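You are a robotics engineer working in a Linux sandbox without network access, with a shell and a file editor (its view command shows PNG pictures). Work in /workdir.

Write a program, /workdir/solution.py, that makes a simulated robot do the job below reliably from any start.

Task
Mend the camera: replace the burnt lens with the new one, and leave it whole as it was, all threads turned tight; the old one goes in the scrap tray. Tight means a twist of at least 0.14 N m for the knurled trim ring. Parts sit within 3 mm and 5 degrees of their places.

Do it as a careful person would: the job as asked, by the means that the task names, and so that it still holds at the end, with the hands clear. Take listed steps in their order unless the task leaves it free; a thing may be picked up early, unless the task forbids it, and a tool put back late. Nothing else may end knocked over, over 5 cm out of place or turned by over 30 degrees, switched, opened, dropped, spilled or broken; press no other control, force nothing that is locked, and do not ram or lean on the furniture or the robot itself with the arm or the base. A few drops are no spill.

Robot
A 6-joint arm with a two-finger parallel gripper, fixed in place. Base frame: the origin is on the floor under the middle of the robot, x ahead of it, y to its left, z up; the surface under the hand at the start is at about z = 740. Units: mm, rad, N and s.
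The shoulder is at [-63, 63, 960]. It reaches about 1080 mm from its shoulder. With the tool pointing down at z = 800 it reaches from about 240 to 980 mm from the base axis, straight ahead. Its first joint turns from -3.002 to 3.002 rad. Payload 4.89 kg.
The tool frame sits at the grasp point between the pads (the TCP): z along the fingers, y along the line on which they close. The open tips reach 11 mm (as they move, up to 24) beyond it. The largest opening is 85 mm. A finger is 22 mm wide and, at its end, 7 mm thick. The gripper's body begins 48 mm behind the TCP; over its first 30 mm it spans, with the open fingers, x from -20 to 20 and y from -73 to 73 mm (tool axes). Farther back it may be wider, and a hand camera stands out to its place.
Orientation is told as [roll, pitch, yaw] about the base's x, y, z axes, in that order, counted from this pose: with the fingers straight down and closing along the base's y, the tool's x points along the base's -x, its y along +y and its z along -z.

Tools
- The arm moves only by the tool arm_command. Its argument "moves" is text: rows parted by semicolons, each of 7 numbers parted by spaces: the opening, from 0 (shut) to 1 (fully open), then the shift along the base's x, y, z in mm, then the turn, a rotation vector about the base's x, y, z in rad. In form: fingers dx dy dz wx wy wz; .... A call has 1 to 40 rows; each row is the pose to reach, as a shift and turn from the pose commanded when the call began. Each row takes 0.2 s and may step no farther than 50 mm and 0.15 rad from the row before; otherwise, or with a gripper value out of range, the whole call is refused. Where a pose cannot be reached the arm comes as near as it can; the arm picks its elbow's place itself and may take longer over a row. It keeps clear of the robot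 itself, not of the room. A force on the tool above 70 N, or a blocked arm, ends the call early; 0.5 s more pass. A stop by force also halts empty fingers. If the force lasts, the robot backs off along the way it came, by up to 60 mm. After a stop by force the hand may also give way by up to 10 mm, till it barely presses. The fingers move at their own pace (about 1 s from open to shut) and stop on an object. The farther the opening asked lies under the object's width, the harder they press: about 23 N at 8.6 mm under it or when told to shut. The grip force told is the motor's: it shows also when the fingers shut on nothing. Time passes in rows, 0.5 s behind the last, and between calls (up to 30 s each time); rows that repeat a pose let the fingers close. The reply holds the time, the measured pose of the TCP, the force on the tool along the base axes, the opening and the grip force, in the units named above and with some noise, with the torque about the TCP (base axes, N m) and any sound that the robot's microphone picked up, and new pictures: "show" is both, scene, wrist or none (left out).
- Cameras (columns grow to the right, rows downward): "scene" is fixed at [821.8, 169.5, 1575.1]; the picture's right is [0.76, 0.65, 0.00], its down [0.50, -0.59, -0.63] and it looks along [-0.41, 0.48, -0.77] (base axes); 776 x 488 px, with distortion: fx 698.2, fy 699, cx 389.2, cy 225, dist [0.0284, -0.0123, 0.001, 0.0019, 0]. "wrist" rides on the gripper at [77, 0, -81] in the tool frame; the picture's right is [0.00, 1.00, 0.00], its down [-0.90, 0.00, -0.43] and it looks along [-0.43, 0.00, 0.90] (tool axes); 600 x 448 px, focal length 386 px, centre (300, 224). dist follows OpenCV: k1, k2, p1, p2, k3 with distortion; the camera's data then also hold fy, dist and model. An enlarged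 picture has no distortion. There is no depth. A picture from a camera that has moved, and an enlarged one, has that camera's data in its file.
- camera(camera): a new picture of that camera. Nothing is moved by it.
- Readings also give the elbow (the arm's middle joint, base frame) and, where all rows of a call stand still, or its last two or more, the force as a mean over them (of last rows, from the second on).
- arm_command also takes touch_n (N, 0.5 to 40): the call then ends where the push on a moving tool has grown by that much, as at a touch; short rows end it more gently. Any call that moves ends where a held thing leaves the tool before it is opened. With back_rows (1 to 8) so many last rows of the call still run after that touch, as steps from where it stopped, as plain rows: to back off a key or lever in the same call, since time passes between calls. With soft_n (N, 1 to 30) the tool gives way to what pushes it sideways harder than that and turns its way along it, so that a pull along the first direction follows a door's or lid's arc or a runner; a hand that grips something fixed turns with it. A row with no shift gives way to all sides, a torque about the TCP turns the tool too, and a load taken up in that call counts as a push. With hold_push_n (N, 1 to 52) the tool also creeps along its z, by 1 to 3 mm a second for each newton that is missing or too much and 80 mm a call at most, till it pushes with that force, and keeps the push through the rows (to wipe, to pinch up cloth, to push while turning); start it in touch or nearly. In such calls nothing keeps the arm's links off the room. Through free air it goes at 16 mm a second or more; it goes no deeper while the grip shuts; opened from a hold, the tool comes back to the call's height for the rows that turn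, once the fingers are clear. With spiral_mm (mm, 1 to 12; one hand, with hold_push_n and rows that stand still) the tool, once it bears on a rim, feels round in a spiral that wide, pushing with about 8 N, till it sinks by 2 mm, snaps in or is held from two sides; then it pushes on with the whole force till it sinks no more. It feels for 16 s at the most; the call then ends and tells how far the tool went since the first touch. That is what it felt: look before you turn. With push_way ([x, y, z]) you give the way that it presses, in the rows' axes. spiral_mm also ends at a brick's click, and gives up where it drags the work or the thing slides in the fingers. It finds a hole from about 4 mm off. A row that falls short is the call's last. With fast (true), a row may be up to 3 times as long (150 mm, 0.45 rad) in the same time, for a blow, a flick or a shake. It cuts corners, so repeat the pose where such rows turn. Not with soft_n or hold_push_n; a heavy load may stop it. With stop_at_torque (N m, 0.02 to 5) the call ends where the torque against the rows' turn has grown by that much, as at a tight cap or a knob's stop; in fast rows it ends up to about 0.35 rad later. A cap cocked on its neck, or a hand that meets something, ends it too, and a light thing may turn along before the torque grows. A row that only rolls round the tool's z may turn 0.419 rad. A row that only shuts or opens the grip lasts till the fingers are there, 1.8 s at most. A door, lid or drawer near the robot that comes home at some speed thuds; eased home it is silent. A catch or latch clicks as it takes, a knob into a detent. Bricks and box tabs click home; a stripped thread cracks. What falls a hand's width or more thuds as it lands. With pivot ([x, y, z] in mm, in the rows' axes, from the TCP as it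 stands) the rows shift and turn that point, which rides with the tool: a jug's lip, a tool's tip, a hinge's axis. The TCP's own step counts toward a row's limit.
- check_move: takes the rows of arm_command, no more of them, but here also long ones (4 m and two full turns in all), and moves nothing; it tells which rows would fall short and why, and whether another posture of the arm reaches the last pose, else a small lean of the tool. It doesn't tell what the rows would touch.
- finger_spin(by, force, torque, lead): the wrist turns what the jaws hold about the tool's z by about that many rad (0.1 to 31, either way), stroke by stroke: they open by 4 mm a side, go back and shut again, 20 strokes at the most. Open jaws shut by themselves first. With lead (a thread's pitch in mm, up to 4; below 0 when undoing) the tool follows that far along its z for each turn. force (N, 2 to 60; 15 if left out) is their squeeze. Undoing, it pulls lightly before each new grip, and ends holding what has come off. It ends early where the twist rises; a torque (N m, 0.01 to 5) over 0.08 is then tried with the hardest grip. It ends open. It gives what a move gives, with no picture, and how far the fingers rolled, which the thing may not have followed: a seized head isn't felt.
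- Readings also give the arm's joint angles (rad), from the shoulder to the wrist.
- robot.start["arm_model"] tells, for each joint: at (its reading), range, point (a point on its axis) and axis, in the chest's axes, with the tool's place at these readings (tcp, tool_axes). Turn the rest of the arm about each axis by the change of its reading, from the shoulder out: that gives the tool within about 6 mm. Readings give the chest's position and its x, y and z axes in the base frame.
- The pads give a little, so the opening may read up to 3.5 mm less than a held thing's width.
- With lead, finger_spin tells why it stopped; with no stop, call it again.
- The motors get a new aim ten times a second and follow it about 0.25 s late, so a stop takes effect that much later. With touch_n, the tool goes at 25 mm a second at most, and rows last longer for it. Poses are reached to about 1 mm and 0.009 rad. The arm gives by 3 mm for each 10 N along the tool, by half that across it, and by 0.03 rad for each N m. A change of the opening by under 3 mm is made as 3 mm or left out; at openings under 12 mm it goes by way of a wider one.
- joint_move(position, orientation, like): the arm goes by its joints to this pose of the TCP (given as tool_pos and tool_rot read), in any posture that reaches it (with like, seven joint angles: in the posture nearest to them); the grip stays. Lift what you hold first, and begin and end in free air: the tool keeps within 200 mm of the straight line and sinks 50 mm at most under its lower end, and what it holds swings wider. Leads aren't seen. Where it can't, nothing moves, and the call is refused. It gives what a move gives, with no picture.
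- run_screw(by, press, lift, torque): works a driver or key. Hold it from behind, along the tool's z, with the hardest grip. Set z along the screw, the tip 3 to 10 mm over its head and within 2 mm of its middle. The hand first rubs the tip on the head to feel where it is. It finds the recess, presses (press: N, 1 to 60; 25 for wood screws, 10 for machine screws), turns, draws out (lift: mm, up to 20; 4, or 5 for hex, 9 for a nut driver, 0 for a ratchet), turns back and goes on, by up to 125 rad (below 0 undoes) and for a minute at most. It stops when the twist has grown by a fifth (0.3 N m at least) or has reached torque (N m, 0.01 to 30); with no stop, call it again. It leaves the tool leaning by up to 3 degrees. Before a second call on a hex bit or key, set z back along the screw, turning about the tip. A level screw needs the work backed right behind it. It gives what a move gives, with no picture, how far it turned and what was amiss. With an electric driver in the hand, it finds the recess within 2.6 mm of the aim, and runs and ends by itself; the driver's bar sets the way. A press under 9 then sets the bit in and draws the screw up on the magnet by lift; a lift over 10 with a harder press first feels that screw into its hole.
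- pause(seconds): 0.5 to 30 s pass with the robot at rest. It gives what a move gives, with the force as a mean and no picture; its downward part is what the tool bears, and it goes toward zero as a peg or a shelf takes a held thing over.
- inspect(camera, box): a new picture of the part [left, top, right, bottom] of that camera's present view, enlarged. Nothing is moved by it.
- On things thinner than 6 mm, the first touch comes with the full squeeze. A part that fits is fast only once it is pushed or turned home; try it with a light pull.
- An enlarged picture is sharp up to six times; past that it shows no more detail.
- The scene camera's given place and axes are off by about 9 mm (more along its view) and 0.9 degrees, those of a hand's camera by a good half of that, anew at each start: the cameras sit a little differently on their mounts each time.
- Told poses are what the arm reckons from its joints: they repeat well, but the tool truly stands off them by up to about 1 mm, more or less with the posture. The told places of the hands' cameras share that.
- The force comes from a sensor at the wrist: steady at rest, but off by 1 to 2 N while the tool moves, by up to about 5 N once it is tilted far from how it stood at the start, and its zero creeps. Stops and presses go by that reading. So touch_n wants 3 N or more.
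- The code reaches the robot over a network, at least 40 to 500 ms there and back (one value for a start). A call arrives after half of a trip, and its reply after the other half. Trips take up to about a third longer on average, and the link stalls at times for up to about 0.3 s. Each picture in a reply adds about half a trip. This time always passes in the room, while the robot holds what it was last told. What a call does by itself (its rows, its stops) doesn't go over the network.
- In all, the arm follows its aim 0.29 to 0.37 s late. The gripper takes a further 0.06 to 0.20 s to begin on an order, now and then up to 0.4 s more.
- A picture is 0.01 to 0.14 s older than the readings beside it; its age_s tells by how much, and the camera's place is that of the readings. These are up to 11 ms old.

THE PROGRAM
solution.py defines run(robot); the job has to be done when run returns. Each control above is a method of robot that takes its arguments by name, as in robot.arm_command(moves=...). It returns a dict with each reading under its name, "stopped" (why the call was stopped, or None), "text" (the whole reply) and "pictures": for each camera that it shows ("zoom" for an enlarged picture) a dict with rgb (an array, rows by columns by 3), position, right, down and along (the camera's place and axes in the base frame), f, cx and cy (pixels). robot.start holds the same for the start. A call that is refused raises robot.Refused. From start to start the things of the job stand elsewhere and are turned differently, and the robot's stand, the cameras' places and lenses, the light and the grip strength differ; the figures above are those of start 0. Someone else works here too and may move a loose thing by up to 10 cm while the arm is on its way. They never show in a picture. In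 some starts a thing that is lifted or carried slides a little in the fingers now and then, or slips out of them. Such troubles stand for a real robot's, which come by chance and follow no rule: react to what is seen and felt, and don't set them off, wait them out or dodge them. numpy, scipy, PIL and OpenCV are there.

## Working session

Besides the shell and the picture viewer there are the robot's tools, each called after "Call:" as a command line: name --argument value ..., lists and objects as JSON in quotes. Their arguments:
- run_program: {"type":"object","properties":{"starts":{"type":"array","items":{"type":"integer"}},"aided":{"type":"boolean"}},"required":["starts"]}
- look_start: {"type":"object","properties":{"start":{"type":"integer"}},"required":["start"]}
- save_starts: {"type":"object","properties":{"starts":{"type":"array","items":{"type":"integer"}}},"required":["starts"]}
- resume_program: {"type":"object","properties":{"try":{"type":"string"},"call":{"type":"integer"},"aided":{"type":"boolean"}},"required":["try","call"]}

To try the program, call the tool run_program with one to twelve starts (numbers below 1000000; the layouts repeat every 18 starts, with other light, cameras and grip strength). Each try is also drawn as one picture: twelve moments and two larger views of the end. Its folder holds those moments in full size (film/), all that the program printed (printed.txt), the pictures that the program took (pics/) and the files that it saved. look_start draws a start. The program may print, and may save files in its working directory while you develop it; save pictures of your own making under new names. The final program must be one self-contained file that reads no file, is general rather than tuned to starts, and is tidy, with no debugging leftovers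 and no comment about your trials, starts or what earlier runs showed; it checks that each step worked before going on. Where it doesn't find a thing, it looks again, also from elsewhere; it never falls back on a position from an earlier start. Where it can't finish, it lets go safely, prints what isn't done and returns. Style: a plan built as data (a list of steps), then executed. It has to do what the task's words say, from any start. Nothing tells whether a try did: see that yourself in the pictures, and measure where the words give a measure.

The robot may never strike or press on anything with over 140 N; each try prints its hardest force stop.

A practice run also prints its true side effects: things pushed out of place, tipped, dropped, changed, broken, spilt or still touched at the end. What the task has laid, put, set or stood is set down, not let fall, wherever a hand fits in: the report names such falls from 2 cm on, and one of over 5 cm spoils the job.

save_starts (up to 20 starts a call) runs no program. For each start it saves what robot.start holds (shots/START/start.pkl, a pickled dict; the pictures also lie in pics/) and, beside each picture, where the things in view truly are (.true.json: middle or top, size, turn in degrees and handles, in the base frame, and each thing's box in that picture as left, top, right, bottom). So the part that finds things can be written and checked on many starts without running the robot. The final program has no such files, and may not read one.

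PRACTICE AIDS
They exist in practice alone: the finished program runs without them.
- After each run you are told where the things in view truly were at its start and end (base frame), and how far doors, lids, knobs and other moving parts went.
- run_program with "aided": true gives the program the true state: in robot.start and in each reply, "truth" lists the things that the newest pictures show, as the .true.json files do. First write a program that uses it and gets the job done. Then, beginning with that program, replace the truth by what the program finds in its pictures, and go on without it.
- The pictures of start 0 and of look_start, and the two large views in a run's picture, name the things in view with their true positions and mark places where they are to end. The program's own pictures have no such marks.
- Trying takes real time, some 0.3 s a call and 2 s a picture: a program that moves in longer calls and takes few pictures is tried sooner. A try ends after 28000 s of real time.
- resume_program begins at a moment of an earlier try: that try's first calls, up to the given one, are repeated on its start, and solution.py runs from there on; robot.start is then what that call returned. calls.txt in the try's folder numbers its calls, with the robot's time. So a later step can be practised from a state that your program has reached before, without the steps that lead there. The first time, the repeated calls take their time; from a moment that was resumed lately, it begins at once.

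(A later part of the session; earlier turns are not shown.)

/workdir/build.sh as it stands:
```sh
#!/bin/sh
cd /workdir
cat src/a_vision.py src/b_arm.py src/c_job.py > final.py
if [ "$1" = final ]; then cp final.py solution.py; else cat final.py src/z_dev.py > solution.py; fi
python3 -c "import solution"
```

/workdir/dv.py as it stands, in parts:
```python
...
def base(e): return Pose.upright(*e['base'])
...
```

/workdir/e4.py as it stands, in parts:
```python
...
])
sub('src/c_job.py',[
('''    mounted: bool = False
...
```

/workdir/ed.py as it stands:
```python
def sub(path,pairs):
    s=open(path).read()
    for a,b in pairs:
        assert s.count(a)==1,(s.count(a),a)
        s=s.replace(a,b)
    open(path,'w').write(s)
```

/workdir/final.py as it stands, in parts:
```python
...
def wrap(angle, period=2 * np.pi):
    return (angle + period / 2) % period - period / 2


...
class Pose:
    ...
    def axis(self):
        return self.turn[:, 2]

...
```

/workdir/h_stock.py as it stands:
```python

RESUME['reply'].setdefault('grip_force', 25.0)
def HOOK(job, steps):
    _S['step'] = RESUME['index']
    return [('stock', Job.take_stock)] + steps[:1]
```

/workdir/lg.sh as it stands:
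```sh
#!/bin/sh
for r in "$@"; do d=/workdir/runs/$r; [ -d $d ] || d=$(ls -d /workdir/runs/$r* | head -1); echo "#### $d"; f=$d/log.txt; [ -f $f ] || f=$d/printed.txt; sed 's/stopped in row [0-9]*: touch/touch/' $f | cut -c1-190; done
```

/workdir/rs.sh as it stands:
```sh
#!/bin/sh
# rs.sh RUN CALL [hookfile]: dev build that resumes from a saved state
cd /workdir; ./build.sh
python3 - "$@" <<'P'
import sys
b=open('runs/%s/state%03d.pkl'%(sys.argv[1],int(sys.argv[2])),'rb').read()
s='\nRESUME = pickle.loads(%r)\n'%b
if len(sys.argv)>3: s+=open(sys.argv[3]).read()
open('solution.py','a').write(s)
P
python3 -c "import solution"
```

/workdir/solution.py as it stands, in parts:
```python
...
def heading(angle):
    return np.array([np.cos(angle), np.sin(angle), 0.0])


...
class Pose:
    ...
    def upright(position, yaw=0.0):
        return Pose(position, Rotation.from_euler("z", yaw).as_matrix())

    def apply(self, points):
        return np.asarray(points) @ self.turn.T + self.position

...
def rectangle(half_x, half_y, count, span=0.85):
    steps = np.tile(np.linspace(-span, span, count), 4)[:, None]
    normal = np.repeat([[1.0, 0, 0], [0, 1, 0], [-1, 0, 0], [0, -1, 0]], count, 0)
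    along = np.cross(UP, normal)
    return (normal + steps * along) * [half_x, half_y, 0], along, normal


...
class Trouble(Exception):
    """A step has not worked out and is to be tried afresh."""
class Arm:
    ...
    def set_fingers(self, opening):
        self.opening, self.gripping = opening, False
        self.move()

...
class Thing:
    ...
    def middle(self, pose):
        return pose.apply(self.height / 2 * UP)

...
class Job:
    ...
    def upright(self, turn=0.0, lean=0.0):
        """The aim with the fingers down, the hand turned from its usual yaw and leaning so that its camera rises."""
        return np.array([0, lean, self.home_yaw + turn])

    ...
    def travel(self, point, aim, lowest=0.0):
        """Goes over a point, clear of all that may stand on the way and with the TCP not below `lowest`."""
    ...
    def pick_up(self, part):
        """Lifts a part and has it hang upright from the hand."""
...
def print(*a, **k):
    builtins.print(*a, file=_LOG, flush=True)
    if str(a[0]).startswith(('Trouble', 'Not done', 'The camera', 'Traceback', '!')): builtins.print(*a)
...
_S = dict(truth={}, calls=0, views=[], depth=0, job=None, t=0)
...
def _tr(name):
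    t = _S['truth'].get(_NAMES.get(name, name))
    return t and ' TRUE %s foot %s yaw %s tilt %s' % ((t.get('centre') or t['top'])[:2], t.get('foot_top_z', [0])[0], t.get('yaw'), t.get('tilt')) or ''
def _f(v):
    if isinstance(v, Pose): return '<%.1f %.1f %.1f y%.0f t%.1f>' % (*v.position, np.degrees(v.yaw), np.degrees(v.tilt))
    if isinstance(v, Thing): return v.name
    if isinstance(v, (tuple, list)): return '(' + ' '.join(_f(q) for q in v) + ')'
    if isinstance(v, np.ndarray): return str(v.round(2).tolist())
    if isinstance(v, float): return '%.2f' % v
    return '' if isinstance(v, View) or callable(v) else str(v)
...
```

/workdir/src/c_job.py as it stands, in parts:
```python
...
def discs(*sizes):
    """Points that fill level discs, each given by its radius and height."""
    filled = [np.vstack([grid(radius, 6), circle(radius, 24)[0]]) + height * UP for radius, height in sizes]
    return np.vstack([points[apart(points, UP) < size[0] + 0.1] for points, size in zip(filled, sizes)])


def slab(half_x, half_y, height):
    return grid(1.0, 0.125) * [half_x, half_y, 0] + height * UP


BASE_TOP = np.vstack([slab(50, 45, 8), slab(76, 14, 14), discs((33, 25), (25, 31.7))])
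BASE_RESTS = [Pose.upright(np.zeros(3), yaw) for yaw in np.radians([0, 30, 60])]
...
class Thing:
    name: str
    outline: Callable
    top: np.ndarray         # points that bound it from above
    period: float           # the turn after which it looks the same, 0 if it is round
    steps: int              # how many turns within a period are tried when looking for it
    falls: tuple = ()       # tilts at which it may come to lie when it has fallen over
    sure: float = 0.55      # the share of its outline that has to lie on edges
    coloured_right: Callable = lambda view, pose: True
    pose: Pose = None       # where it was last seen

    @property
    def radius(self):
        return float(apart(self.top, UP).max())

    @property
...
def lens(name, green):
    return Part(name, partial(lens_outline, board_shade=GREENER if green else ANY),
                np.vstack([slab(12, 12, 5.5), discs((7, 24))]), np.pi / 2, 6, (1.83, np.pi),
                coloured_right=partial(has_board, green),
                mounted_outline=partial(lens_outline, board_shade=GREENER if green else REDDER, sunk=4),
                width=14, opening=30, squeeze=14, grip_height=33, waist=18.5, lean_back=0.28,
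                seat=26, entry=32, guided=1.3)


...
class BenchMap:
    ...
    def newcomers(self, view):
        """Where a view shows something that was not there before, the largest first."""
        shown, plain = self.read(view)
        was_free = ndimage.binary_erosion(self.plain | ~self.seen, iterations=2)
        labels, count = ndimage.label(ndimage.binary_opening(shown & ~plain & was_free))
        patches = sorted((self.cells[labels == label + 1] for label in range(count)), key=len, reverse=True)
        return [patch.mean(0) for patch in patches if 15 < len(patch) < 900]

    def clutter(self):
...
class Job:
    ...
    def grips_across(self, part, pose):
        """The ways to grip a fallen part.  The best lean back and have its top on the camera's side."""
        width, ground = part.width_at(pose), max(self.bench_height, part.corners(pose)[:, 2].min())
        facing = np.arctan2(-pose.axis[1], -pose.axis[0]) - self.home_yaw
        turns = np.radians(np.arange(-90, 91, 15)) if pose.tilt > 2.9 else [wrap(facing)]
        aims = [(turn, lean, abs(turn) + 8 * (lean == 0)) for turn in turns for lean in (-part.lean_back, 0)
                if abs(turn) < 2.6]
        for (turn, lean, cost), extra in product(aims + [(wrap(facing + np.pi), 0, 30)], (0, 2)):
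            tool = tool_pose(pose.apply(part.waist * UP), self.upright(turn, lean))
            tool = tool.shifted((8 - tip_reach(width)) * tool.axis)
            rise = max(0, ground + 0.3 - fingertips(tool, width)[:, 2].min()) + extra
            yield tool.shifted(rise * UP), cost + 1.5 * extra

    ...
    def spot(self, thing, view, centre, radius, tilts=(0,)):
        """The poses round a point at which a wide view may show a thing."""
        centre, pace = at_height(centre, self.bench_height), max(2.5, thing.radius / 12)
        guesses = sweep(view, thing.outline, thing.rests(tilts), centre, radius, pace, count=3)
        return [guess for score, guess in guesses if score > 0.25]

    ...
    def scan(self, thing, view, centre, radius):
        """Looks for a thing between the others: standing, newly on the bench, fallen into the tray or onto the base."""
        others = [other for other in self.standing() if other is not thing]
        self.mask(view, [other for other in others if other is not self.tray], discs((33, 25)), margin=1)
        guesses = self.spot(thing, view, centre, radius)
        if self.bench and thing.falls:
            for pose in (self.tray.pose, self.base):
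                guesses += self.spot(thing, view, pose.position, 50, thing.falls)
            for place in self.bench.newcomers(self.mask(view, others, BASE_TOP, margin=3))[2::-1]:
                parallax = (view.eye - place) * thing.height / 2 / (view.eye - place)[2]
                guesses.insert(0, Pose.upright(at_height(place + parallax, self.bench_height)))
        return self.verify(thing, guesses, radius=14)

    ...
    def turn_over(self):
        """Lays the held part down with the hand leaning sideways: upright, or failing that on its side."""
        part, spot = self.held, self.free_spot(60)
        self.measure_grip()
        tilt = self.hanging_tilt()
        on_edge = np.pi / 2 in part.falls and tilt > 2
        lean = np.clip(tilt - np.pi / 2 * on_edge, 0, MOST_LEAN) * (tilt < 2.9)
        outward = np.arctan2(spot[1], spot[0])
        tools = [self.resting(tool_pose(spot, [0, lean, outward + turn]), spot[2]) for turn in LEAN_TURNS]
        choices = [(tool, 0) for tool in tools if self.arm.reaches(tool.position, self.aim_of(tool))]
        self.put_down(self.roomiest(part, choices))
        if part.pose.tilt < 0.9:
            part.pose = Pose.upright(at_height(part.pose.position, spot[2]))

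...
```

```bash
cd /workdir && python3 - <<'EOF'
from ed import sub
sub('src/c_job.py',[
('''BASE_TOP = np.vstack([slab(50, 45, 8), slab(76, 14, 14), discs((33, 25), (25, 31.7))])''',
 '''BASE_TOP = np.vstack([slab(50, 45, 8), slab(76, 14, 8), discs((33, 25), (25, 31.7))])'''),
('''    sure: float = 0.55      #''','''    sure: float = 0.6       #'''),
('''grip_height=33, waist=18.5, lean_back=0.28,
''','''grip_height=33, waist=10.5, flange=10, lean_back=0.28,
'''),
('''        """Where a view shows something that was not there before, the largest first."""
''','''        """Where a view shows something on the bare bench that was not there before, the largest first."""
'''),
('''        patches = sorted((self.cells[labels == label + 1] for label in range(count)), key=len, reverse=True)
        return [patch.mean(0) for patch in patches if 15 < len(patch) < 900]
''','''        patches = sorted((labels == label + 1 for label in range(count)), key=np.sum, reverse=True)
        return [self.cells[patch].mean(0) for patch in patches if 15 < patch.sum() < 900
                and plain[ndimage.binary_dilation(patch, iterations=3) & ~patch].mean() > 0.3]
'''),
('''self.spot(thing, view, pose.position, 50, thing.falls)''','''self.spot(thing, view, pose.position, 70, thing.falls)'''),
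('''        facing = np.arctan2(-pose.axis[1], -pose.axis[0]) - self.home_yaw
        turns = np.radians(np.arange(-90, 91, 15)) if pose.tilt > 2.9 else [wrap(facing)]
''','''        on_head = pose.tilt > 2.9
        way = pose.turn[:, 0] if on_head else -pose.axis
        facing = np.arctan2(way[1], way[0]) - self.home_yaw
        turns = wrap(facing + np.arange(0, 2 * np.pi - 0.1, part.period or 0.3) * on_head)
'''),
('''        aims = [(turn, lean, abs(turn) + 8 * (lean == 0)) for turn in turns for lean in (-part.lean_back, 0)
                if abs(turn) < 2.6]
        for (turn, lean, cost), extra in product(aims + [(wrap(facing + np.pi), 0, 30)], (0, 2)):
''','''        aims = [(turn, lean, abs(turn) + 8 * (lean == 0)) for turn in set(turns) for lean in (-part.lean_back, 0)
                if abs(turn) < 2.6]
        for (turn, lean, cost), extra in product(aims + [(wrap(facing + np.pi), 0, 30)], (0, 3, 6, 9)):
'''),
('''ground + 0.3 - fingertips''','''ground + 1 - fingertips'''),
('''* (tilt < 2.9)''','''* (tilt < 3.0)'''),
])
EOF
./rs.sh 034_start53 126 h_stock.py
```

```text
(no output)
```

Call:
resume_program --try "034_start53" --call 126 --aided true

```text
start 53: the program ran to its end; ended at 306 s after 28 calls; force stops 0; side effects: none; picture: runs/041_start53/film.png
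truly, at the start (base frame, mm): new lens middle [353.0, 602.0, 752.0], turned -106.0 degrees; lamp ring middle [510.0, 660.0, 776.0], turned 0.0 degrees; clear dome middle [510.0, 660.0, 792.0], turned 0.0 degrees; knurled trim ring middle [510.0, 660.0, 774.0], turned 0.0 degrees; burnt lens middle [510.0, 660.0, 778.0], turned 0.0 degrees; wdc scrap top [340.0, 710.0, 744.0], turned 0.0 degrees; keypad board middle [160.0, 590.0, 764.0], turned 0.0 degrees
truly, at the end (base frame, mm): new lens middle [353.0, 602.0, 752.0], turned -106.0 degrees; clear dome middle [414.0, 531.0, 760.0], turned -1.0 degrees; burnt lens middle [339.0, 709.0, 756.0], turned 0.0 degrees; wdc scrap top [340.0, 710.0, 744.0], turned 0.0 degrees; scrap tray middle [340.0, 710.0, 753.0], turned 0.0 degrees; switch plate middle [160.0, 670.0, 756.0], turned 0.0 degrees; volume knob middle [160.0, 745.0, 753.0], turned 0.0 degrees; plate holder middle [160.0, 670.0, 747.0], turned 0.0 degrees; keypad board middle [160.0, 590.0, 764.0], turned 0.0 degrees; leaflet middle [531.0, 939.0, 873.0], turned -1.0 degrees; camera parts holder middle [695.0, 680.0, 743.0], turned 0.0 degrees; keypad case middle [-20.0, 650.0, 750.0], turned 0.0 degrees; earphone pack middle [337.0, 1137.0, 988.0], turned 0.0 degrees; leaflet middle [-20.0, 949.0, 873.0], turned 0.0 degrees
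The camera is mended.
```

```bash
cd /workdir && ./lg.sh 041_start53 | grep -v "cable pack" | cut -c1-200 | head -60
```

```text
#### /workdir/runs/041_start53
   stock@1 burnt lens [389.1 678.  852.6] 0.0 25.0
== put the burnt lens in the scrap tray @2 t=266 cpu=0
   grip@3 burnt lens [0.71 -0.32 32.73] pitch -0.0 roll 0.1 q [0.0, 0.0] gap 13.9 gf 41.4 <320.6 687.2 836.9 y-1 t0.1>  TRUE [321.0, 687.0] foot 837.0 yaw 0.0 tilt 0
   examine@6 scrap tray <338.7 709.7 740.8 y-0 t0.0> q [0.7]  TRUE [340.0, 710.0] foot 0 yaw 0.0 tilt None
   grip@8 burnt lens [0.71 -0.32 32.73] pitch -0.0 roll 0.1 q [0.0, 0.0] gap 13.9 gf 41.9 <338.3 708.8 788.7 y-1 t0.1>  TRUE [339.0, 708.0] foot 788.0 yaw 0.0 tilt 0
   stop@11 touch [338.8, 710.9, 777.0] [-0.8, -0.1, 0.8] 13.9
   release@11 burnt lens [-170.6   49.4    4.1]
   examine@14 burnt lens None q [0.19, 'F0.25', 0.37]  TRUE [339.0, 709.0] foot 744.0 yaw 0.0 tilt 0
   examine@19 scrap tray <338.8 709.7 740.9 y-0 t0.1> q [0.84]  TRUE [340.0, 710.0] foot 0 yaw 0.0 tilt None
   examine@20 burnt lens None q [0.32, 'F0.26', 0.36]  TRUE [339.0, 709.0] foot 744.0 yaw 0.0 tilt 0
   examine@25 burnt lens None q [0.31, 'F0.34', 0.35]  TRUE [339.0, 709.0] foot 744.0 yaw 0.0 tilt 0
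   examine@26 burnt lens None q [0.32, 'F0.57', 0.45]  TRUE [339.0, 709.0] foot 744.0 yaw 0.0 tilt 0
   examine@27 burnt lens None q [0.2, 'F0.12', 0.34]  TRUE [339.0, 709.0] foot 744.0 yaw 0.0 tilt 0
   examine@28 burnt lens <339.2 711.3 740.2 y-0 t0.0> q [0.74, 'F0.60', 0.6]  TRUE [339.0, 709.0] foot 744.0 yaw 0.0 tilt 0
The camera is mended.
```

```bash
cd /workdir && cat > h_near.py <<'EOF'

# ---- awkward drop test
_D = {}
def _let_fall(job, part, key):
    rng = _D.setdefault('rng', np.random.default_rng(abs(hash(tuple(job.base.position.round(3)))) % 2**32))
    if _D.get((part.name, key)): return
    job.pick_up(part)
    if rng.random() < 0.7: p = job.base.position + rng.uniform(25, 70) * heading(rng.uniform(0, 6.3))
    else: p = job.tray.pose.apply(rectangle(60, 55, 20)[0][rng.integers(80)])
    job.travel(p, job.upright(rng.uniform(-.5, .5)), job.bench_height + rng.uniform(80, 110))
    _D[part.name, key] = 1
    job.arm.set_fingers(85)
    print('! FELL', part.name, (p - job.base.position).round(), 'call', _S['calls'])
    raise Trouble('test')
_srch = Job.search
def _sw(self, thing):
    c = _S['calls']
    try: _srch(self, thing)
    finally: print('! searched', thing.name, c, '->', _S['calls'], _f(thing.pose), (thing.middle(thing.pose) - self.base.position).round(), _tr(thing.name))
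Job.search = _sw
_plan0 = _plan
def _plan(job):
    s = _plan0(job); T = lambda p, n: [('drop ' + p.name, _let_fall, p, k) for k in range(n)]
    return s[:8] + T(job.old_lens, 2) + s[8:10] + T(job.new_lens, 2) + [s[10]] + T(job.lamp, 1) + [s[11]] + T(job.dome, 1) + [s[12]] + T(job.trim, 1) + s[13:]
EOF
./build.sh && cat h_near.py >> solution.py && python3 -c "import solution" && echo ok
```

```text
ok
```

Call:
run_program --starts '[66,67,68,69]' --aided true

```text
start 66: the program ran to its end; ended at 602 s after 377 calls; force stops 0; side effects: none; picture: runs/042_start66/film.png
truly, at the start (base frame, mm): new lens middle [448.0, 565.0, 752.0], turned -166.0 degrees; lamp ring middle [610.0, 660.0, 776.0], turned 0.0 degrees; clear dome middle [610.0, 660.0, 792.0], turned 0.0 degrees; knurled trim ring middle [610.0, 660.0, 774.0], turned 0.0 degrees; burnt lens middle [610.0, 660.0, 778.0], turned 0.0 degrees; wdc scrap top [440.0, 710.0, 744.0], turned 0.0 degrees; keypad board middle [260.0, 590.0, 764.0], turned 0.0 degrees; switch plate middle [260.0, 670.0, 756.0], turned 0.0 degrees; plate holder middle [260.0, 670.0, 747.0], turned 0.0 degrees; volume knob middle [260.0, 745.0, 753.0], turned 0.0 degrees; scrap tray middle [440.0, 710.0, 753.0], turned 0.0 degrees; keypad case middle [80.0, 650.0, 750.0], turned 0.0 degrees
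truly, at the end (base frame, mm): new lens middle [448.0, 565.0, 752.0], turned -166.0 degrees; lamp ring middle [701.0, 489.0, 744.0], turned 0.0 degrees; clear dome middle [521.0, 504.0, 760.0], turned -1.0 degrees; knurled trim ring middle [616.0, 534.0, 747.0], turned -1.0 degrees; burnt lens middle [751.0, 341.0, 752.0], turned 78.0 degrees; wdc scrap top [440.0, 710.0, 744.0], turned 0.0 degrees; scrap tray middle [440.0, 710.0, 753.0], turned 0.0 degrees; keypad board middle [260.0, 590.0, 764.0], turned 0.0 degrees; switch plate middle [260.0, 670.0, 756.0], turned 0.0 degrees; plate holder middle [260.0, 670.0, 747.0], turned 0.0 degrees; volume knob middle [260.0, 745.0, 753.0], turned 0.0 degrees; camera parts holder middle [795.0, 680.0, 743.0], turned 0.0 degrees; leaflet middle [597.0, 937.0, 873.0], turned -4.0 degrees
! FELL burnt lens [-15.  33.   0.] call 120
Trouble: test
! searched burnt lens 123 -> 128 <606.1 656.1 776.7 y0 t2.2> [-3. -3. 49.]  TRUE [532.0, 788.0] foot 740.0 yaw 8.0 tilt 0
! searched burnt lens 132 -> 141 <531.0 789.2 739.4 y7 t0.0> [-78. 130.  12.]  TRUE [532.0, 788.0] foot 740.0 yaw 8.0 tilt 0
! FELL burnt lens [-17.  33.   0.] call 154
Trouble: test
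! searched burnt lens 157 -> 166 <481.4 801.4 753.3 y9 t107.7> [-117.  144.   10.]  TRUE [493.0, 803.0] foot 735.0 yaw -82.0 tilt 106
Trouble: the burnt lens has not come to rest
Trouble: the burnt lens has not come to rest
Trouble: the burnt lens has not come to rest
Trouble: stopped in row 2: the held thing left the tool; the commanded pose is now the measured one
Trouble: stopped in row 2: the held thing left the tool; the commanded pose is now the measured one
Trouble: the part has slipped out of the fingers
Trouble: the part has slipped out of the fingers
! searched burnt lens 294 -> 301 <701.8 343.0 739.3 y178 t0.0> [  92. -316.   12.]  TRUE [703.0, 342.0] foot 740.0 yaw 89.0 tilt 0
Trouble: the part has slipped out of the fingers
! searched burnt lens 312 -> 318 <712.5 336.8 739.3 y174 t0.0> [ 103. -323.   12.]  TRUE [714.0, 336.0] foot 740.0 yaw 85.0 tilt 0
Trouble: the part has slipped out of the fingers
! searched burnt lens 330 -> 336 <725.1 339.5 739.3 y173 t0.0> [ 116. -320.   12.]  TRUE [726.0, 339.0] foot 740.0 yaw 84.0 tilt 0
Trouble: stopped in row 2: the held thing left the tool; the commanded pose is now the measured one
Trouble: stopped in row 2: the held thing left the tool; the commanded pose is now the measured one
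Trouble: stopped in row 2: the held thing left the tool; the commanded pose is now the measured one
Not done: put the burnt lens in the scrap tray; measure the empty socket; drop new lens; drop new lens; put the new lens in; drop lamp ring; put the lamp ring back; drop dome; put the dome back; drop trim ring; put the trim ring back; turn the trim ring tight; see that the burnt lens is still in the tray; take the hand away

start 67: the program ran to its end; ended at 2790 s after 1108 calls; force stops 0; side effects: none; picture: runs/042_start67/film.png
truly, at the start (base frame, mm): new lens middle [478.0, 511.0, 752.0], turned -144.0 degrees; lamp ring middle [610.0, 660.0, 776.0], turned 0.0 degrees; clear dome middle [610.0, 660.0, 792.0], turned 0.0 degrees; knurled trim ring middle [610.0, 660.0, 774.0], turned 0.0 degrees; burnt lens middle [610.0, 660.0, 778.0], turned 0.0 degrees; wdc scrap top [443.0, 630.0, 744.0], turned 88.0 degrees; keypad board middle [260.0, 590.0, 764.0], turned 0.0 degrees; switch plate middle [260.0, 670.0, 756.0], turned 0.0 degrees; plate holder middle [260.0, 670.0, 747.0], turned 0.0 degrees; keypad case middle [80.0, 650.0, 750.0], turned 0.0 degrees; volume knob middle [260.0, 745.0, 753.0], turned 0.0 degrees; scrap tray middle [443.0, 630.0, 753.0], turned 88.0 degrees
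truly, at the end (base frame, mm): new lens middle [610.0, 660.0, 778.0], turned 0.0 degrees; lamp ring middle [610.0, 660.0, 776.0], turned 60.0 degrees; clear dome middle [316.0, 373.0, 760.0], turned -31.0 degrees; knurled trim ring middle [610.0, 532.0, 747.0], turned 0.0 degrees; burnt lens middle [443.0, 630.0, 756.0], turned 175.0 degrees; wdc scrap top [443.0, 630.0, 744.0], turned 88.0 degrees; scrap tray middle [443.0, 630.0, 753.0], turned 88.0 degrees; keypad board middle [260.0, 590.0, 764.0], turned 0.0 degrees; switch plate middle [260.0, 670.0, 756.0], turned 0.0 degrees; plate holder middle [260.0, 670.0, 747.0], turned 0.0 degrees; volume knob middle [260.0, 745.0, 753.0], turned 0.0 degrees; camera parts holder middle [795.0, 680.0, 743.0], turned 0.0 degrees; leaflet middle [701.0, 927.0, 873.0], turned -2.0 degrees
! FELL burnt lens [-220.    2.   -0.] call 121
Trouble: test
! searched burnt lens 124 -> 133 <373.3 670.8 754.9 y-22 t107.6> [-248.   15.   12.]  TRUE [362.0, 676.0] foot 735.0 yaw 68.0 tilt 106
! FELL burnt lens [-36.  20.   0.] call 184
Trouble: test
! searched burnt lens 187 -> 196 <490.8 708.2 752.0 y13 t107.8> [-123.   59.    9.]  TRUE [487.0, 719.0] foot 735.0 yaw -78.0 tilt 106
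! FELL new lens [ 36. -20.   0.] call 282
Trouble: test
! searched new lens 285 -> 294 <707.5 575.5 752.8 y20 t107.5> [100. -95.  10.]  TRUE [710.0, 565.0] foot 735.0 yaw -160.0 tilt 106
! FELL new lens [-37. -36.   0.] call 339
Trouble: test
! searched new lens 342 -> 349 <635.8 568.2 753.0 y15 t107.6> [ 22. -81.  10.]  TRUE [632.0, 579.0] foot 735.0 yaw 105.0 tilt 106
! FELL lamp ring [-137.   29.    1.] call 422
Trouble: test
! searched lamp ring 425 -> 430 <473.4 687.7 765.8 y26 t0.1> [-138.   28.   31.]  TRUE [472.0, 688.0] foot 766.0 yaw 26.0 tilt 0
! FELL dome [-223.  -68.    1.] call 470
Trouble: test
! searched dome 473 -> 556 <388.2 591.5 739.3 y-27 t0.0> [-223.  -69.   20.]  TRUE [316.0, 373.0] foot 740.0 yaw -31.0 tilt 0
Trouble: the dome is not to be seen
! searched dome 563 -> 648 <388.2 591.5 739.3 y-27 t0.0> [-223.  -69.   20.]  TRUE [316.0, 373.0] foot 740.0 yaw -31.0 tilt 0
Trouble: the dome is not to be seen
! searched dome 655 -> 739 <388.2 591.5 739.3 y-27 t0.0> [-223.  -69.   20.]  TRUE [316.0, 373.0] foot 740.0 yaw -31.0 tilt 0
Trouble: the dome is not to be seen
! searched dome 746 -> 830 <388.2 591.5 739.3 y-27 t0.0> [-223.  -69.   20.]  TRUE [316.0, 373.0] foot 740.0 yaw -31.0 tilt 0
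Trouble: the dome is not to be seen
! searched dome 837 -> 922 <388.2 591.5 739.3 y-27 t0.0> [-223.  -69.   20.]  TRUE [316.0, 373.0] foot 740.0 yaw -31.0 tilt 0
Trouble: the dome is not to be seen
! searched dome 929 -> 1014 <388.2 591.5 739.3 y-27 t0.0> [-223.  -69.   20.]  TRUE [316.0, 373.0] foot 740.0 yaw -31.0 tilt 0
Trouble: the dome is not to be seen
! searched dome 1021 -> 1106 <388.2 591.5 739.3 y-27 t0.0> [-223.  -69.   20.]  TRUE [316.0, 373.0] foot 740.0 yaw -31.0 tilt 0
Trouble: the dome is not to be seen
Not done: put the dome back; drop trim ring; put the trim ring back; turn the trim ring tight; see that the burnt lens is still in the tray; take the hand away

start 68: the program ran to its end; ended at 977 s after 500 calls; force stops 0; side effects: none; picture: runs/042_start68/film.png
truly, at the start (base frame, mm): new lens middle [456.0, 645.0, 752.0], turned -51.0 degrees; lamp ring middle [560.0, 760.0, 776.0], turned 0.0 degrees; clear dome middle [560.0, 760.0, 792.0], turned 0.0 degrees; knurled trim ring middle [560.0, 760.0, 774.0], turned 0.0 degrees; burnt lens middle [560.0, 760.0, 778.0], turned 0.0 degrees; wdc scrap top [390.0, 810.0, 744.0], turned 0.0 degrees; keypad case middle [30.0, 750.0, 750.0], turned 0.0 degrees; keypad board middle [210.0, 690.0, 764.0], turned 0.0 degrees
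truly, at the end (base frame, mm): new lens middle [560.0, 760.0, 778.0], turned 0.0 degrees; lamp ring middle [306.0, 693.0, 744.0], turned -45.0 degrees; clear dome middle [506.0, 562.0, 760.0], turned -1.0 degrees; knurled trim ring middle [578.0, 635.0, 747.0], turned -2.0 degrees; burnt lens middle [390.0, 809.0, 756.0], turned -29.0 degrees; wdc scrap top [390.0, 810.0, 744.0], turned 0.0 degrees; scrap tray middle [390.0, 810.0, 753.0], turned 0.0 degrees; keypad board middle [213.0, 688.0, 764.0], turned 1.0 degrees; switch plate middle [209.0, 768.0, 756.0], turned 0.0 degrees; plate holder middle [208.0, 769.0, 747.0], turned 0.0 degrees; camera parts holder middle [745.0, 780.0, 743.0], turned 0.0 degrees; volume knob middle [209.0, 844.0, 753.0], turned 0.0 degrees; leaflet middle [475.0, 1032.0, 873.0], turned 5.0 degrees
! FELL burnt lens [-27.  -2.   0.] call 120
Trouble: test
! searched burnt lens 123 -> 144 <413.9 700.8 739.6 y-4 t0.0> [-147.  -59.   12.]  TRUE [414.0, 700.0] foot 740.0 yaw -3.0 tilt 0
! FELL burnt lens [-168.   -4.    0.] call 157
Trouble: test
! searched burnt lens 160 -> 166 <465.1 708.7 753.7 y12 t107.9> [-94. -63.  10.]  TRUE [467.0, 697.0] foot 735.0 yaw -81.0 tilt 106
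! FELL new lens [-25.   7.   0.] call 252
Trouble: test
! searched new lens 255 -> 264 <472.9 815.4 753.5 y67 t107.4> [-77.  51.  10.]  TRUE [483.0, 811.0] foot 735.0 yaw 156.0 tilt 106
! FELL new lens [-135.   -6.    1.] call 308
Trouble: test
! searched new lens 311 -> 316 <372.0 726.4 753.1 y1 t108.3> [-188.  -45.   10.]  TRUE [372.0, 715.0] foot 735.0 yaw -90.0 tilt 106
! searched lamp ring 379 -> 385 <360.7 666.8 739.8 y-11 t0.0> [-200.  -93.    5.]  TRUE [360.0, 666.0] foot 740.0 yaw 19.0 tilt 0
! FELL lamp ring [-59. -11.   0.] call 404
Trouble: test
! searched lamp ring 407 -> 424 <311.5 691.9 739.8 y-18 t0.0> [-249.  -68.    5.]  TRUE [311.0, 691.0] foot 740.0 yaw -48.0 tilt 0
Trouble: the fingers have missed the lamp ring
Trouble: stopped in row 2: the held thing left the tool; the commanded pose is now the measured one
Trouble: the fingers have missed the lamp ring
Trouble: the fingers have missed the lamp ring
Trouble: stopped in row 2: the held thing left the tool; the commanded pose is now the measured one
Trouble: the fingers have missed the lamp ring
Not done: put the lamp ring back; drop dome; put the dome back; drop trim ring; put the trim ring back; turn the trim ring tight; see that the burnt lens is still in the tray; take the hand away

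start 69: the program ran to its end; ended at 1486 s after 715 calls; force stops 0; side effects: none; picture: runs/042_start69/film.png
truly, at the start (base frame, mm): new lens middle [517.0, 519.0, 752.0], turned 6.0 degrees; lamp ring middle [610.0, 660.0, 776.0], turned 0.0 degrees; clear dome middle [610.0, 660.0, 792.0], turned 0.0 degrees; knurled trim ring middle [610.0, 660.0, 774.0], turned 0.0 degrees; burnt lens middle [610.0, 660.0, 778.0], turned 0.0 degrees; wdc scrap top [468.0, 677.0, 744.0], turned -88.0 degrees
truly, at the end (base frame, mm): new lens middle [540.0, 693.0, 752.0], turned -95.0 degrees; lamp ring middle [436.0, 543.0, 744.0], turned 15.0 degrees; clear dome middle [703.0, 480.0, 760.0], turned 0.0 degrees; knurled trim ring middle [617.0, 534.0, 747.0], turned 0.0 degrees; burnt lens middle [469.0, 681.0, 756.0], turned -124.0 degrees; wdc scrap top [470.0, 682.0, 744.0], turned -85.0 degrees; scrap tray middle [470.0, 682.0, 753.0], turned -85.0 degrees; keypad board middle [260.0, 590.0, 764.0], turned 0.0 degrees; switch plate middle [260.0, 670.0, 756.0], turned 0.0 degrees; plate holder middle [260.0, 670.0, 747.0], turned 0.0 degrees; volume knob middle [260.0, 745.0, 753.0], turned 0.0 degrees; camera parts holder middle [795.0, 680.0, 743.0], turned 0.0 degrees
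9 693.4 740.0 y-5 t0.0> [-70.  33.  12.]  TRUE [540.0, 693.0] foot 740.0 yaw -95.0 tilt 0
! searched new lens 555 -> 561 <540.0 693.3 739.9 y-5 t0.0> [-70.  33.  12.]  TRUE [540.0, 693.0] foot 740.0 yaw -95.0 tilt 0
! searched new lens 565 -> 571 <539.9 693.2 739.9 y-5 t0.0> [-70.  33.  12.]  TRUE [540.0, 693.0] foot 740.0 yaw -95.0 tilt 0
! searched new lens 575 -> 581 <540.1 693.4 740.0 y-5 t0.0> [-70.  33.  12.]  TRUE [540.0, 693.0] foot 740.0 yaw -95.0 tilt 0
! searched new lens 585 -> 591 <540.2 693.3 740.0 y-5 t0.0> [-70.  33.  12.]  TRUE [540.0, 693.0] foot 740.0 yaw -95.0 tilt 0
Trouble: the new lens does not stay in one place
! searched new lens 596 -> 602 <540.0 693.4 740.0 y-5 t0.0> [-70.  33.  12.]  TRUE [540.0, 693.0] foot 740.0 yaw -95.0 tilt 0
! searched new lens 606 -> 612 <539.8 693.5 739.9 y-5 t0.0> [-70.  33.  12.]  TRUE [540.0, 693.0] foot 740.0 yaw -95.0 tilt 0
! searched new lens 616 -> 622 <539.9 693.6 740.0 y-5 t0.0> [-70.  34.  12.]  TRUE [540.0, 693.0] foot 740.0 yaw -95.0 tilt 0
! searched new lens 626 -> 632 <539.8 693.4 739.9 y-5 t0.0> [-70.  33.  12.]  TRUE [540.0, 693.0] foot 740.0 yaw -95.0 tilt 0
! searched new lens 636 -> 642 <539.9 693.4 739.9 y-5 t0.0> [-70.  33.  12.]  TRUE [540.0, 693.0] foot 740.0 yaw -95.0 tilt 0
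! searched new lens 646 -> 652 <539.9 693.3 739.9 y-5 t0.0> [-70.  33.  12.]  TRUE [540.0, 693.0] foot 740.0 yaw -95.0 tilt 0
Trouble: the new lens does not stay in one place
! searched new lens 657 -> 663 <540.0 693.3 740.0 y-5 t0.0> [-70.  33.  12.]  TRUE [540.0, 693.0] foot 740.0 yaw -95.0 tilt 0
! searched new lens 667 -> 673 <539.8 693.7 739.9 y-5 t0.0> [-70.  34.  12.]  TRUE [540.0, 693.0] foot 740.0 yaw -95.0 tilt 0
! searched new lens 677 -> 683 <539.8 693.3 739.9 y-5 t0.0> [-70.  33.  12.]  TRUE [540.0, 693.0] foot 740.0 yaw -95.0 tilt 0
! searched new lens 687 -> 693 <539.9 693.4 740.0 y-5 t0.0> [-70.  33.  12.]  TRUE [540.0, 693.0] foot 740.0 yaw -95.0 tilt 0
! searched new lens 697 -> 703 <540.1 693.6 740.0 y-5 t0.0> [-70.  34.  12.]  TRUE [540.0, 693.0] foot 740.0 yaw -95.0 tilt 0
! searched new lens 707 -> 713 <539.9 693.4 739.9 y-5 t0.0> [-70.  33.  12.]  TRUE [540.0, 693.0] foot 740.0 yaw -95.0 tilt 0
Trouble: the new lens does not stay in one place
Not done: drop new lens; put the new lens in; drop lamp ring; put the lamp ring back; drop dome; put the dome back; drop trim ring; put the trim ring back; turn the trim ring tight; see that the burnt lens is still in the tray; take the hand away
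```

```bash
cd /workdir && ./lg.sh 042_start66 | grep -v "cable pack\|None q" | awk '/searched burnt lens 157/{f=1} f' | cut -c1-200 | head -60
```

```text
! searched burnt lens 157 -> 166 <481.4 801.4 753.3 y9 t107.7> [-117.  144.   10.]  TRUE [493.0, 803.0] foot 735.0 yaw -82.0 tilt 106
== drop burnt lens @166 t=311 cpu=41
== put the burnt lens in the scrap tray @166 t=311 cpu=41
   examine@170 burnt lens <482.1 801.3 753.0 y8 t105.4> q [0.42, 'F0.79', 0.79]  TRUE [493.0, 803.0] foot 735.0 yaw -82.0 tilt 106
   note@172 out of reach, approached as far as the arm can: row 2 (row 2: joint 3 at its end (1 is at the shoulder); short by 6.0 mm and 0.122 rad)
   note@174 out of reach, approached as far as the arm can: row 1 (row 1: joint 3 at its end (1 is at the shoulder); short by 6.0 mm and 0.0 rad)
   note@177 out of reach, approached as far as the arm can: row 1 (row 1: joint 3 at its end (1 is at the shoulder); short by 5.0 mm and 0.0 rad)
   grip@183 burnt lens [-12.87 -0.21 14.82] pitch 103.5 roll 0.0 q [0.58, 0.72] gap 24.1 gf 41.3 <482.7 801.5 767.8 y7 t106.5>  TRUE [493.0, 803.0] foot 749.0 yaw -82.0 tilt 107
   spot@188 [606.4, 398.51, 739.25]
   grip@189 burnt lens [-13.20 0.64 14.82] pitch 103.5 roll 0.0 q [0.63, 0.67] gap 24.1 gf 41.8 <612.6 405.7 798.5 y-133 t90.5>  TRUE [606.0, 397.0] foot 786.0 yaw 138.0 tilt 91
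   stop@198 touch [606.2, 398.7, 782.0] [1.2, -0.2, -2.0] 24.1
Trouble: the burnt lens has not come to rest
   stock@199 burnt lens [606.8 398.8 807.3] 24.1 41.7
== put the burnt lens in the scrap tray @200 t=368 cpu=44
   grip@201 burnt lens [-13.35 0.09 14.82] pitch 103.5 roll 0.0 q [0.8, 0.82] gap 24.1 gf 42.0 <594.6 403.0 792.2 y160 t20.7>  TRUE [590.0, 404.0] foot 787.0 yaw 72.0 tilt 21
   spot@206 [495.4, 383.51, 739.25]
   grip@207 burnt lens [-12.95 0.35 14.82] pitch 103.5 roll 0.0 q [0.62, 0.64] gap 24.1 gf 41.0 <501.3 390.7 798.5 y-133 t90.3>  TRUE [495.0, 383.0] foot 786.0 yaw 138.0 tilt 90
   stop@216 touch [495.4, 383.6, 781.4] [1.2, 0.6, -3.3] 24.1
Trouble: the burnt lens has not come to rest
   stock@217 burnt lens [495.2 383.4 807. ] 24.1 42.3
== put the burnt lens in the scrap tray @218 t=385 cpu=44
   grip@219 burnt lens [-13.54 0.34 14.82] pitch 103.5 roll 0.0 q [0.79, 0.81] gap 24.1 gf 41.7 <482.2 383.0 791.6 y-178 t20.7>  TRUE [478.0, 382.0] foot 787.0 yaw 94.0 tilt 21
   spot@224 [411.4, 452.51, 739.25]
   grip@225 burnt lens [-13.41 0.48 14.82] pitch 103.5 roll 0.0 q [0.61, 0.64] gap 24.1 gf 41.8 <417.3 459.8 798.6 y-133 t90.6>  TRUE [411.0, 452.0] foot 786.0 yaw 137.0 tilt 91
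   stop@234 touch [412.1, 452.5, 783.1] [-0.4, 0.4, -1.8] 24.1
Trouble: the burnt lens has not come to rest
   stock@235 burnt lens [411.5 453.  806.8] 24.1 42.0
== put the burnt lens in the scrap tray @236 t=403 cpu=45
   grip@237 burnt lens [-13.90 0.43 14.82] pitch 103.5 roll 0.0 q [0.73, 0.84] gap 24.1 gf 42.3 <416.9 441.1 791.3 y-64 t20.6>  TRUE [420.0, 438.0] foot 787.0 yaw -153.0 tilt 21
   spot@242 [687.4, 353.51, 739.25]
   grip@243 burnt lens [-13.24 0.62 14.82] pitch 103.5 roll 0.0 q [0.62, 0.66] gap 24.1 gf 42.1 <692.7 360.6 798.1 y-133 t90.5>  TRUE [686.0, 352.0] foot 786.0 yaw 138.0 tilt 91
   note@251 out of reach, approached as far as the arm can: row 12 (row 12: joint 3 at its end (1 is at the shoulder); short by 2.0 mm and 0.105 rad)
   stop@252 touch [687.7, 353.7, 769.4] [1.1, 0.0, 0.0] 24.1
   release@252 burnt lens [  75.  -305.    10.6]
   note@254 out of reach, approached as far as the arm can: row 1 (row 1: joint 3 at its end (1 is at the shoulder); short by 4.0 mm and 0.0 rad)
   examine@260 burnt lens <687.5 353.7 739.3 y179 t0.0> q [0.82]  TRUE [689.0, 354.0] foot 740.0 yaw 89.0 tilt 0
   examine@265 burnt lens <688.0 353.7 739.3 y179 t0.0> q [0.86]  TRUE [689.0, 354.0] foot 740.0 yaw 89.0 tilt 0
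   MOVED burnt lens [689.0, 354.0, 752.0] -> [696.0, 349.0, 752.0] 89.0 0 call 266
   stop@269 stopped in row 2: the held thing left the tool [689.0, 353.2, 785.9] [0.4, -2.2, 13.3] 0.0
Trouble: stopped in row 2: the held thing left the tool; the commanded pose is now the measured one
   stock@269 None [689.  353.2 785.9] 0.0 32.3
== put the burnt lens in the scrap tray @270 t=446 cpu=46
   MOVED burnt lens [699.0, 349.0, 752.0] -> [693.0, 351.0, 752.0] 90.0 0 call 271
   examine@275 burnt lens <690.7 351.7 739.3 y-180 t0.0> q [0.87]  TRUE [692.0, 352.0] foot 740.0 yaw 91.0 tilt 0
   MOVED burnt lens [692.0, 352.0, 752.0] -> [700.0, 348.0, 752.0] 91.0 0 call 277
   stop@279 stopped in row 2: the held thing left the tool [690.8, 350.9, 785.7] [0.9, -2.2, 12.3] 0.0
Trouble: stopped in row 2: the held thing left the tool; the commanded pose is now the measured one
   stock@279 None [690.8 350.9 785.7] 0.0 30.9
== put the burnt lens in the scrap tray @280 t=462 cpu=46
   MOVED burnt lens [701.0, 347.0, 752.0] -> [696.0, 349.0, 752.0] 91.0 0 call 281
   examine@285 burnt lens <693.4 349.0 739.3 y-179 t0.0> q [0.87]  TRUE [694.0, 349.0] foot 740.0 yaw 92.0 tilt 0
   MOVED burnt lens [695.0, 349.0, 752.0] -> [701.0, 345.0, 752.0] 88.0 0 call 287
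   stop@290 stopped in row 1: the held thing left the tool [694.1, 347.5, 785.4] [1.9, -1.9, 13.7] 0.0
Trouble: the part has slipped out of the fingers
Trouble: the part has slipped out of the fingers
   stock@291 burnt lens [693.9 347.8 785.5] 0.0 30.3
   examine@301 burnt lens <701.8 343.0 739.3 y178 t0.0> q [0.79, 'F0.45', 0.8]  TRUE [703.0, 342.0] foot 740.0 yaw 89.0 tilt 0
! searched burnt lens 294 -> 301 <701.8 343.0 739.3 y178 t0.0> [  92. -316.   12.]  TRUE [703.0, 342.0] foot 740.0 yaw 89.0 tilt 0
   examine@305 burnt lens <702.0 342.5 739.4 y178 t0.0> q [0.87]  TRUE [703.0, 342.0] foot 740.0 yaw 89.0 tilt 0
   MOVED burnt lens [703.0, 342.0, 752.0] -> [708.0, 339.0, 752.0] 85.0 0 call 306
```

```bash
cd /workdir && ./lg.sh 042_start68 | grep -v "cable pack\|None q" | awk '/searched lamp ring 407/{f=1} f' | cut -c1-200 | head -24; ./lg.sh 042_start69 | grep -v "cable pack" | awk '/FELL/{f=1} f' | grep -v "None q" | cut -c1-200 | head -60
```

```text
! searched lamp ring 407 -> 424 <311.5 691.9 739.8 y-18 t0.0> [-249.  -68.    5.]  TRUE [311.0, 691.0] foot 740.0 yaw -48.0 tilt 0
== drop lamp ring @424 t=828 cpu=149
== put the lamp ring back @424 t=828 cpu=149
   check_mounted@426 new lens <560.7 760.7 765.5 y0 t0.0> q [0.88, 0.86]  TRUE [560.0, 760.0] foot 766.0 yaw 0.0 tilt 0
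   examine@430 lamp ring <311.6 691.4 739.8 y-18 t0.0> q [0.83]  TRUE [311.0, 691.0] foot 740.0 yaw -48.0 tilt 0
Trouble: the fingers have missed the lamp ring
   stock@434 None [312.7 692.4 770.9] 52.3 0.0
== put the lamp ring back @435 t=856 cpu=150
   check_mounted@438 new lens <560.4 760.2 765.5 y0 t0.0> q [0.88, 0.88]  TRUE [560.0, 760.0] foot 766.0 yaw 0.0 tilt 0
   examine@442 lamp ring <310.8 692.0 739.9 y-18 t0.0> q [0.85]  TRUE [310.0, 692.0] foot 740.0 yaw -48.0 tilt 0
   stop@445 stopped in row 2: the held thing left the tool [311.7, 693.0, 771.4] [0.5, 0.9, -0.4] 28.1
Trouble: stopped in row 2: the held thing left the tool; the commanded pose is now the measured one
   stock@445 None [311.7 693.  771.4] 28.1 0.0
== put the lamp ring back @446 t=876 cpu=150
   check_mounted@449 new lens <560.7 760.4 765.5 y0 t0.0> q [0.87, 0.86]  TRUE [560.0, 760.0] foot 766.0 yaw 0.0 tilt 0
   examine@453 lamp ring <309.5 692.4 739.7 y-17 t0.0> q [0.85]  TRUE [309.0, 692.0] foot 740.0 yaw -47.0 tilt 0
   stop@456 touch [309.4, 692.3, 766.3] [-0.2, 0.6, 0.7] 52.1
Trouble: the fingers have missed the lamp ring
   stock@458 None [310.  692.7 771.3] 52.1 0.1
== put the lamp ring back @459 t=900 cpu=151
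   check_mounted@462 new lens <560.6 760.4 765.5 y0 t0.0> q [0.88, 0.86]  TRUE [560.0, 760.0] foot 766.0 yaw 0.0 tilt 0
   examine@466 lamp ring <308.5 692.7 739.8 y-16 t0.0> q [0.83]  TRUE [308.0, 693.0] foot 740.0 yaw -46.0 tilt 0
Trouble: the fingers have missed the lamp ring
   stock@471 None [309.3 693.2 770.6] 52.3 0.1
! FELL burnt lens [-45. -32.   0.] call 124
Trouble: test
   stock@124 burnt lens [565.2 627.9 833.8] 85.2 0.1
   examine@132 burnt lens <532.3 602.9 753.5 y28 t108.0> q [0.27, 'F0.84']  TRUE [522.0, 597.0] foot 735.0 yaw -152.0 tilt 106
! searched burnt lens 127 -> 132 <532.3 602.9 753.5 y28 t108.0> [-88. -62.  10.]  TRUE [522.0, 597.0] foot 735.0 yaw -152.0 tilt 106
== drop burnt lens @132 t=286 cpu=27
== drop burnt lens @132 t=286 cpu=27
   examine@136 burnt lens <531.8 602.5 753.7 y28 t105.4> q [0.3, 'F0.86']  TRUE [522.0, 597.0] foot 735.0 yaw -152.0 tilt 106
   stop@141 touch [517.4, 595.4, 785.7] [-0.3, -0.6, 1.4] 29.6
Trouble: the fingers have met something on their way round the burnt lens
   stock@141 None [517.4 595.4 785.7] 29.6 0.0
== drop burnt lens @142 t=308 cpu=27
   examine@147 burnt lens <531.9 602.5 753.5 y28 t105.4> q [0.31, 'F0.85']  TRUE [522.0, 597.0] foot 735.0 yaw -152.0 tilt 106
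   stop@152 touch [517.1, 595.3, 783.6] [-0.3, -0.6, -0.2] 29.6
Trouble: the fingers have met something on their way round the burnt lens
   stock@152 None [517.1 595.3 783.6] 29.6 0.0
== drop burnt lens @153 t=324 cpu=28
   examine@158 burnt lens <531.7 602.5 753.8 y28 t105.4> q [0.26, 'F0.82']  TRUE [522.0, 597.0] foot 735.0 yaw -152.0 tilt 106
   stop@163 touch [519.2, 596.4, 781.2] [0.4, 0.1, -0.4] 29.6
Trouble: the fingers have met something on their way round the burnt lens
   stock@163 None [519.2 596.4 781.2] 29.6 0.0
== drop burnt lens @164 t=341 cpu=28
   examine@169 burnt lens <531.8 602.4 753.6 y28 t105.4> q [0.25, 'F0.86']  TRUE [522.0, 597.0] foot 735.0 yaw -152.0 tilt 106
   grip@177 burnt lens [-6.98 -0.36 26.26] pitch 89.1 roll 0.0 q [0.63, 0.72] gap 24.0 gf 37.6 <531.3 602.2 767.8 y28 t105.4>  TRUE [522.0, 597.0] foot 749.0 yaw -152.0 tilt 107
   spot@181 [577.17, 404.88, 739.97]
   grip@182 burnt lens [-7.21 -0.07 26.26] pitch 89.1 roll 0.0 q [0.73, 0.74] gap 24.0 gf 37.6 <581.6 410.4 800.6 y47 t89.2>  TRUE [574.0, 402.0] foot 788.0 yaw -136.0 tilt 90
   stop@192 touch [576.9, 404.6, 761.0] [1.8, 1.9, 0.2] 24.0
   release@192 burnt lens [ -51.6 -242.8    5.1]
   examine@200 burnt lens <556.3 418.8 740.0 y-34 t0.0> q [0.86]  TRUE [556.0, 419.0] foot 740.0 yaw -34.0 tilt 0
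   grip@206 burnt lens [-0.12 -0.22 33.37] pitch -0.4 roll 0.0 q [0.81, 0.81] gap 13.6 gf 37.8 <556.3 418.7 755.0 y-34 t0.3>  TRUE [556.0, 419.0] foot 755.0 yaw -34.0 tilt 0
! FELL burnt lens [-88.  44.   0.] call 209
Trouble: test
   stock@209 burnt lens [521.6 703.6 838.1] 85.2 0.0
   examine@219 burnt lens <544.8 660.3 763.8 y-9 t162.3> q [0.33, 'F0.46', 0.57]  TRUE [470.0, 653.0] foot 739.0 yaw -163.0 tilt 106
! searched burnt lens 212 -> 219 <544.8 660.3 763.8 y-9 t162.3> [-69.   1.  12.]  TRUE [470.0, 653.0] foot 739.0 yaw -163.0 tilt 106
== drop burnt lens @219 t=420 cpu=41
== put the burnt lens in the scrap tray @219 t=420 cpu=41
   examine@223 burnt lens <540.3 662.7 760.0 y37 t155.0> q [0.31, 'F0.40', 0.51]  TRUE [470.0, 653.0] foot 739.0 yaw -163.0 tilt 106
   examine@236 burnt lens <473.2 643.0 754.8 y-163 t108.3> q [0.31, 'F0.85']  TRUE [470.0, 653.0] foot 739.0 yaw -163.0 tilt 106
! searched burnt lens 228 -> 236 <473.2 643.0 754.8 y-163 t108.3> [-140.   -6.   11.]  TRUE [470.0, 653.0] foot 739.0 yaw -163.0 tilt 106
   examine@240 burnt lens <473.0 643.4 758.5 y-163 t105.4> q [0.26, 'F0.46', 0.68]  TRUE [470.0, 653.0] foot 739.0 yaw -163.0 tilt 106
   examine@245 burnt lens <473.8 640.9 755.0 y-163 t104.2> q [0.28, 'F0.46', 0.57]  TRUE [470.0, 653.0] foot 739.0 yaw -163.0 tilt 106
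   examine@250 burnt lens <472.8 643.2 758.4 y-163 t105.3> q [0.26, 'F0.44', 0.56]  TRUE [470.0, 653.0] foot 739.0 yaw -163.0 tilt 106
   grip@266 burnt lens [-10.06 -0.32 18.95] pitch 90.8 roll -0.0 q [0.49, 0.68] gap 24.0 gf 38.0 <472.9 642.8 767.0 y-163 t106.9>  TRUE [470.0, 652.0] foot 748.0 yaw -163.0 tilt 107
   spot@270 [577.17, 404.88, 739.97]
   grip@271 burnt lens [-10.03 0.29 18.95] pitch 90.8 roll -0.0 q [0.77, 0.81] gap 24.0 gf 37.8 <583.4 412.3 800.5 y-43 t91.0>  TRUE [576.0, 404.0] foot 787.0 yaw -43.0 tilt 91
   stop@281 touch [576.9, 405.0, 761.8] [1.2, 1.7, 0.3] 24.0
   release@281 burnt lens [ -44.9 -246.7    5.8]
   examine@289 burnt lens <563.6 414.3 740.0 y-34 t0.0> q [0.86]  TRUE [563.0, 414.0] foot 740.0 yaw -124.0 tilt 0
   grip@295 burnt lens [-0.04 -0.08 32.91] pitch -0.2 roll 0.0 q [0.82, 0.83] gap 13.6 gf 37.7 <563.5 414.5 754.8 y-34 t0.3>  TRUE [563.0, 414.0] foot 755.0 yaw -124.0 tilt 0
   examine@299 scrap tray <469.4 681.9 740.8 y95 t0.0> q [0.86]  TRUE [470.0, 682.0] foot 0 yaw -85.0 tilt None
   grip@301 burnt lens [0.03 -0.26 32.91] pitch -0.2 roll 0.0 q [0.82, 0.82] gap 13.6 gf 38.2 <469.8 682.3 788.6 y-34 t0.3>  TRUE [470.0, 682.0] foot 789.0 yaw -124.0 tilt 0
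   stop@304 touch [468.7, 681.8, 776.8] [0.0, 0.5, 0.8] 13.6
   release@304 burnt lens [-141.4   21.9    3.9]
   examine@307 burnt lens <468.5 681.5 744.7 y-34 t0.2> q [0.39, 'F0.38', 0.9]  TRUE [469.0, 681.0] foot 744.0 yaw -124.0 tilt 0
   examine@312 scrap tray <469.7 682.0 740.8 y95 t0.0> q [0.88]  TRUE [470.0, 682.0] foot 0 yaw -85.0 tilt None
   examine@313 burnt lens <468.6 681.5 744.5 y-34 t0.1> q [0.53, 'F0.36', 0.91]  TRUE [469.0, 681.0] foot 744.0 yaw -124.0 tilt 0
== measure the empty socket @313 t=590 cpu=66
   cal [1.747, -0.771, 3.516, 0.005, 0.001, -0.001] <610.1 660.0 740.0 y0 t0.0> [0.89 0.91 0.68 0.56 0.84 0.78 0.81 0.86 0.92 0.81]
== drop new lens @324 t=612 cpu=67
```

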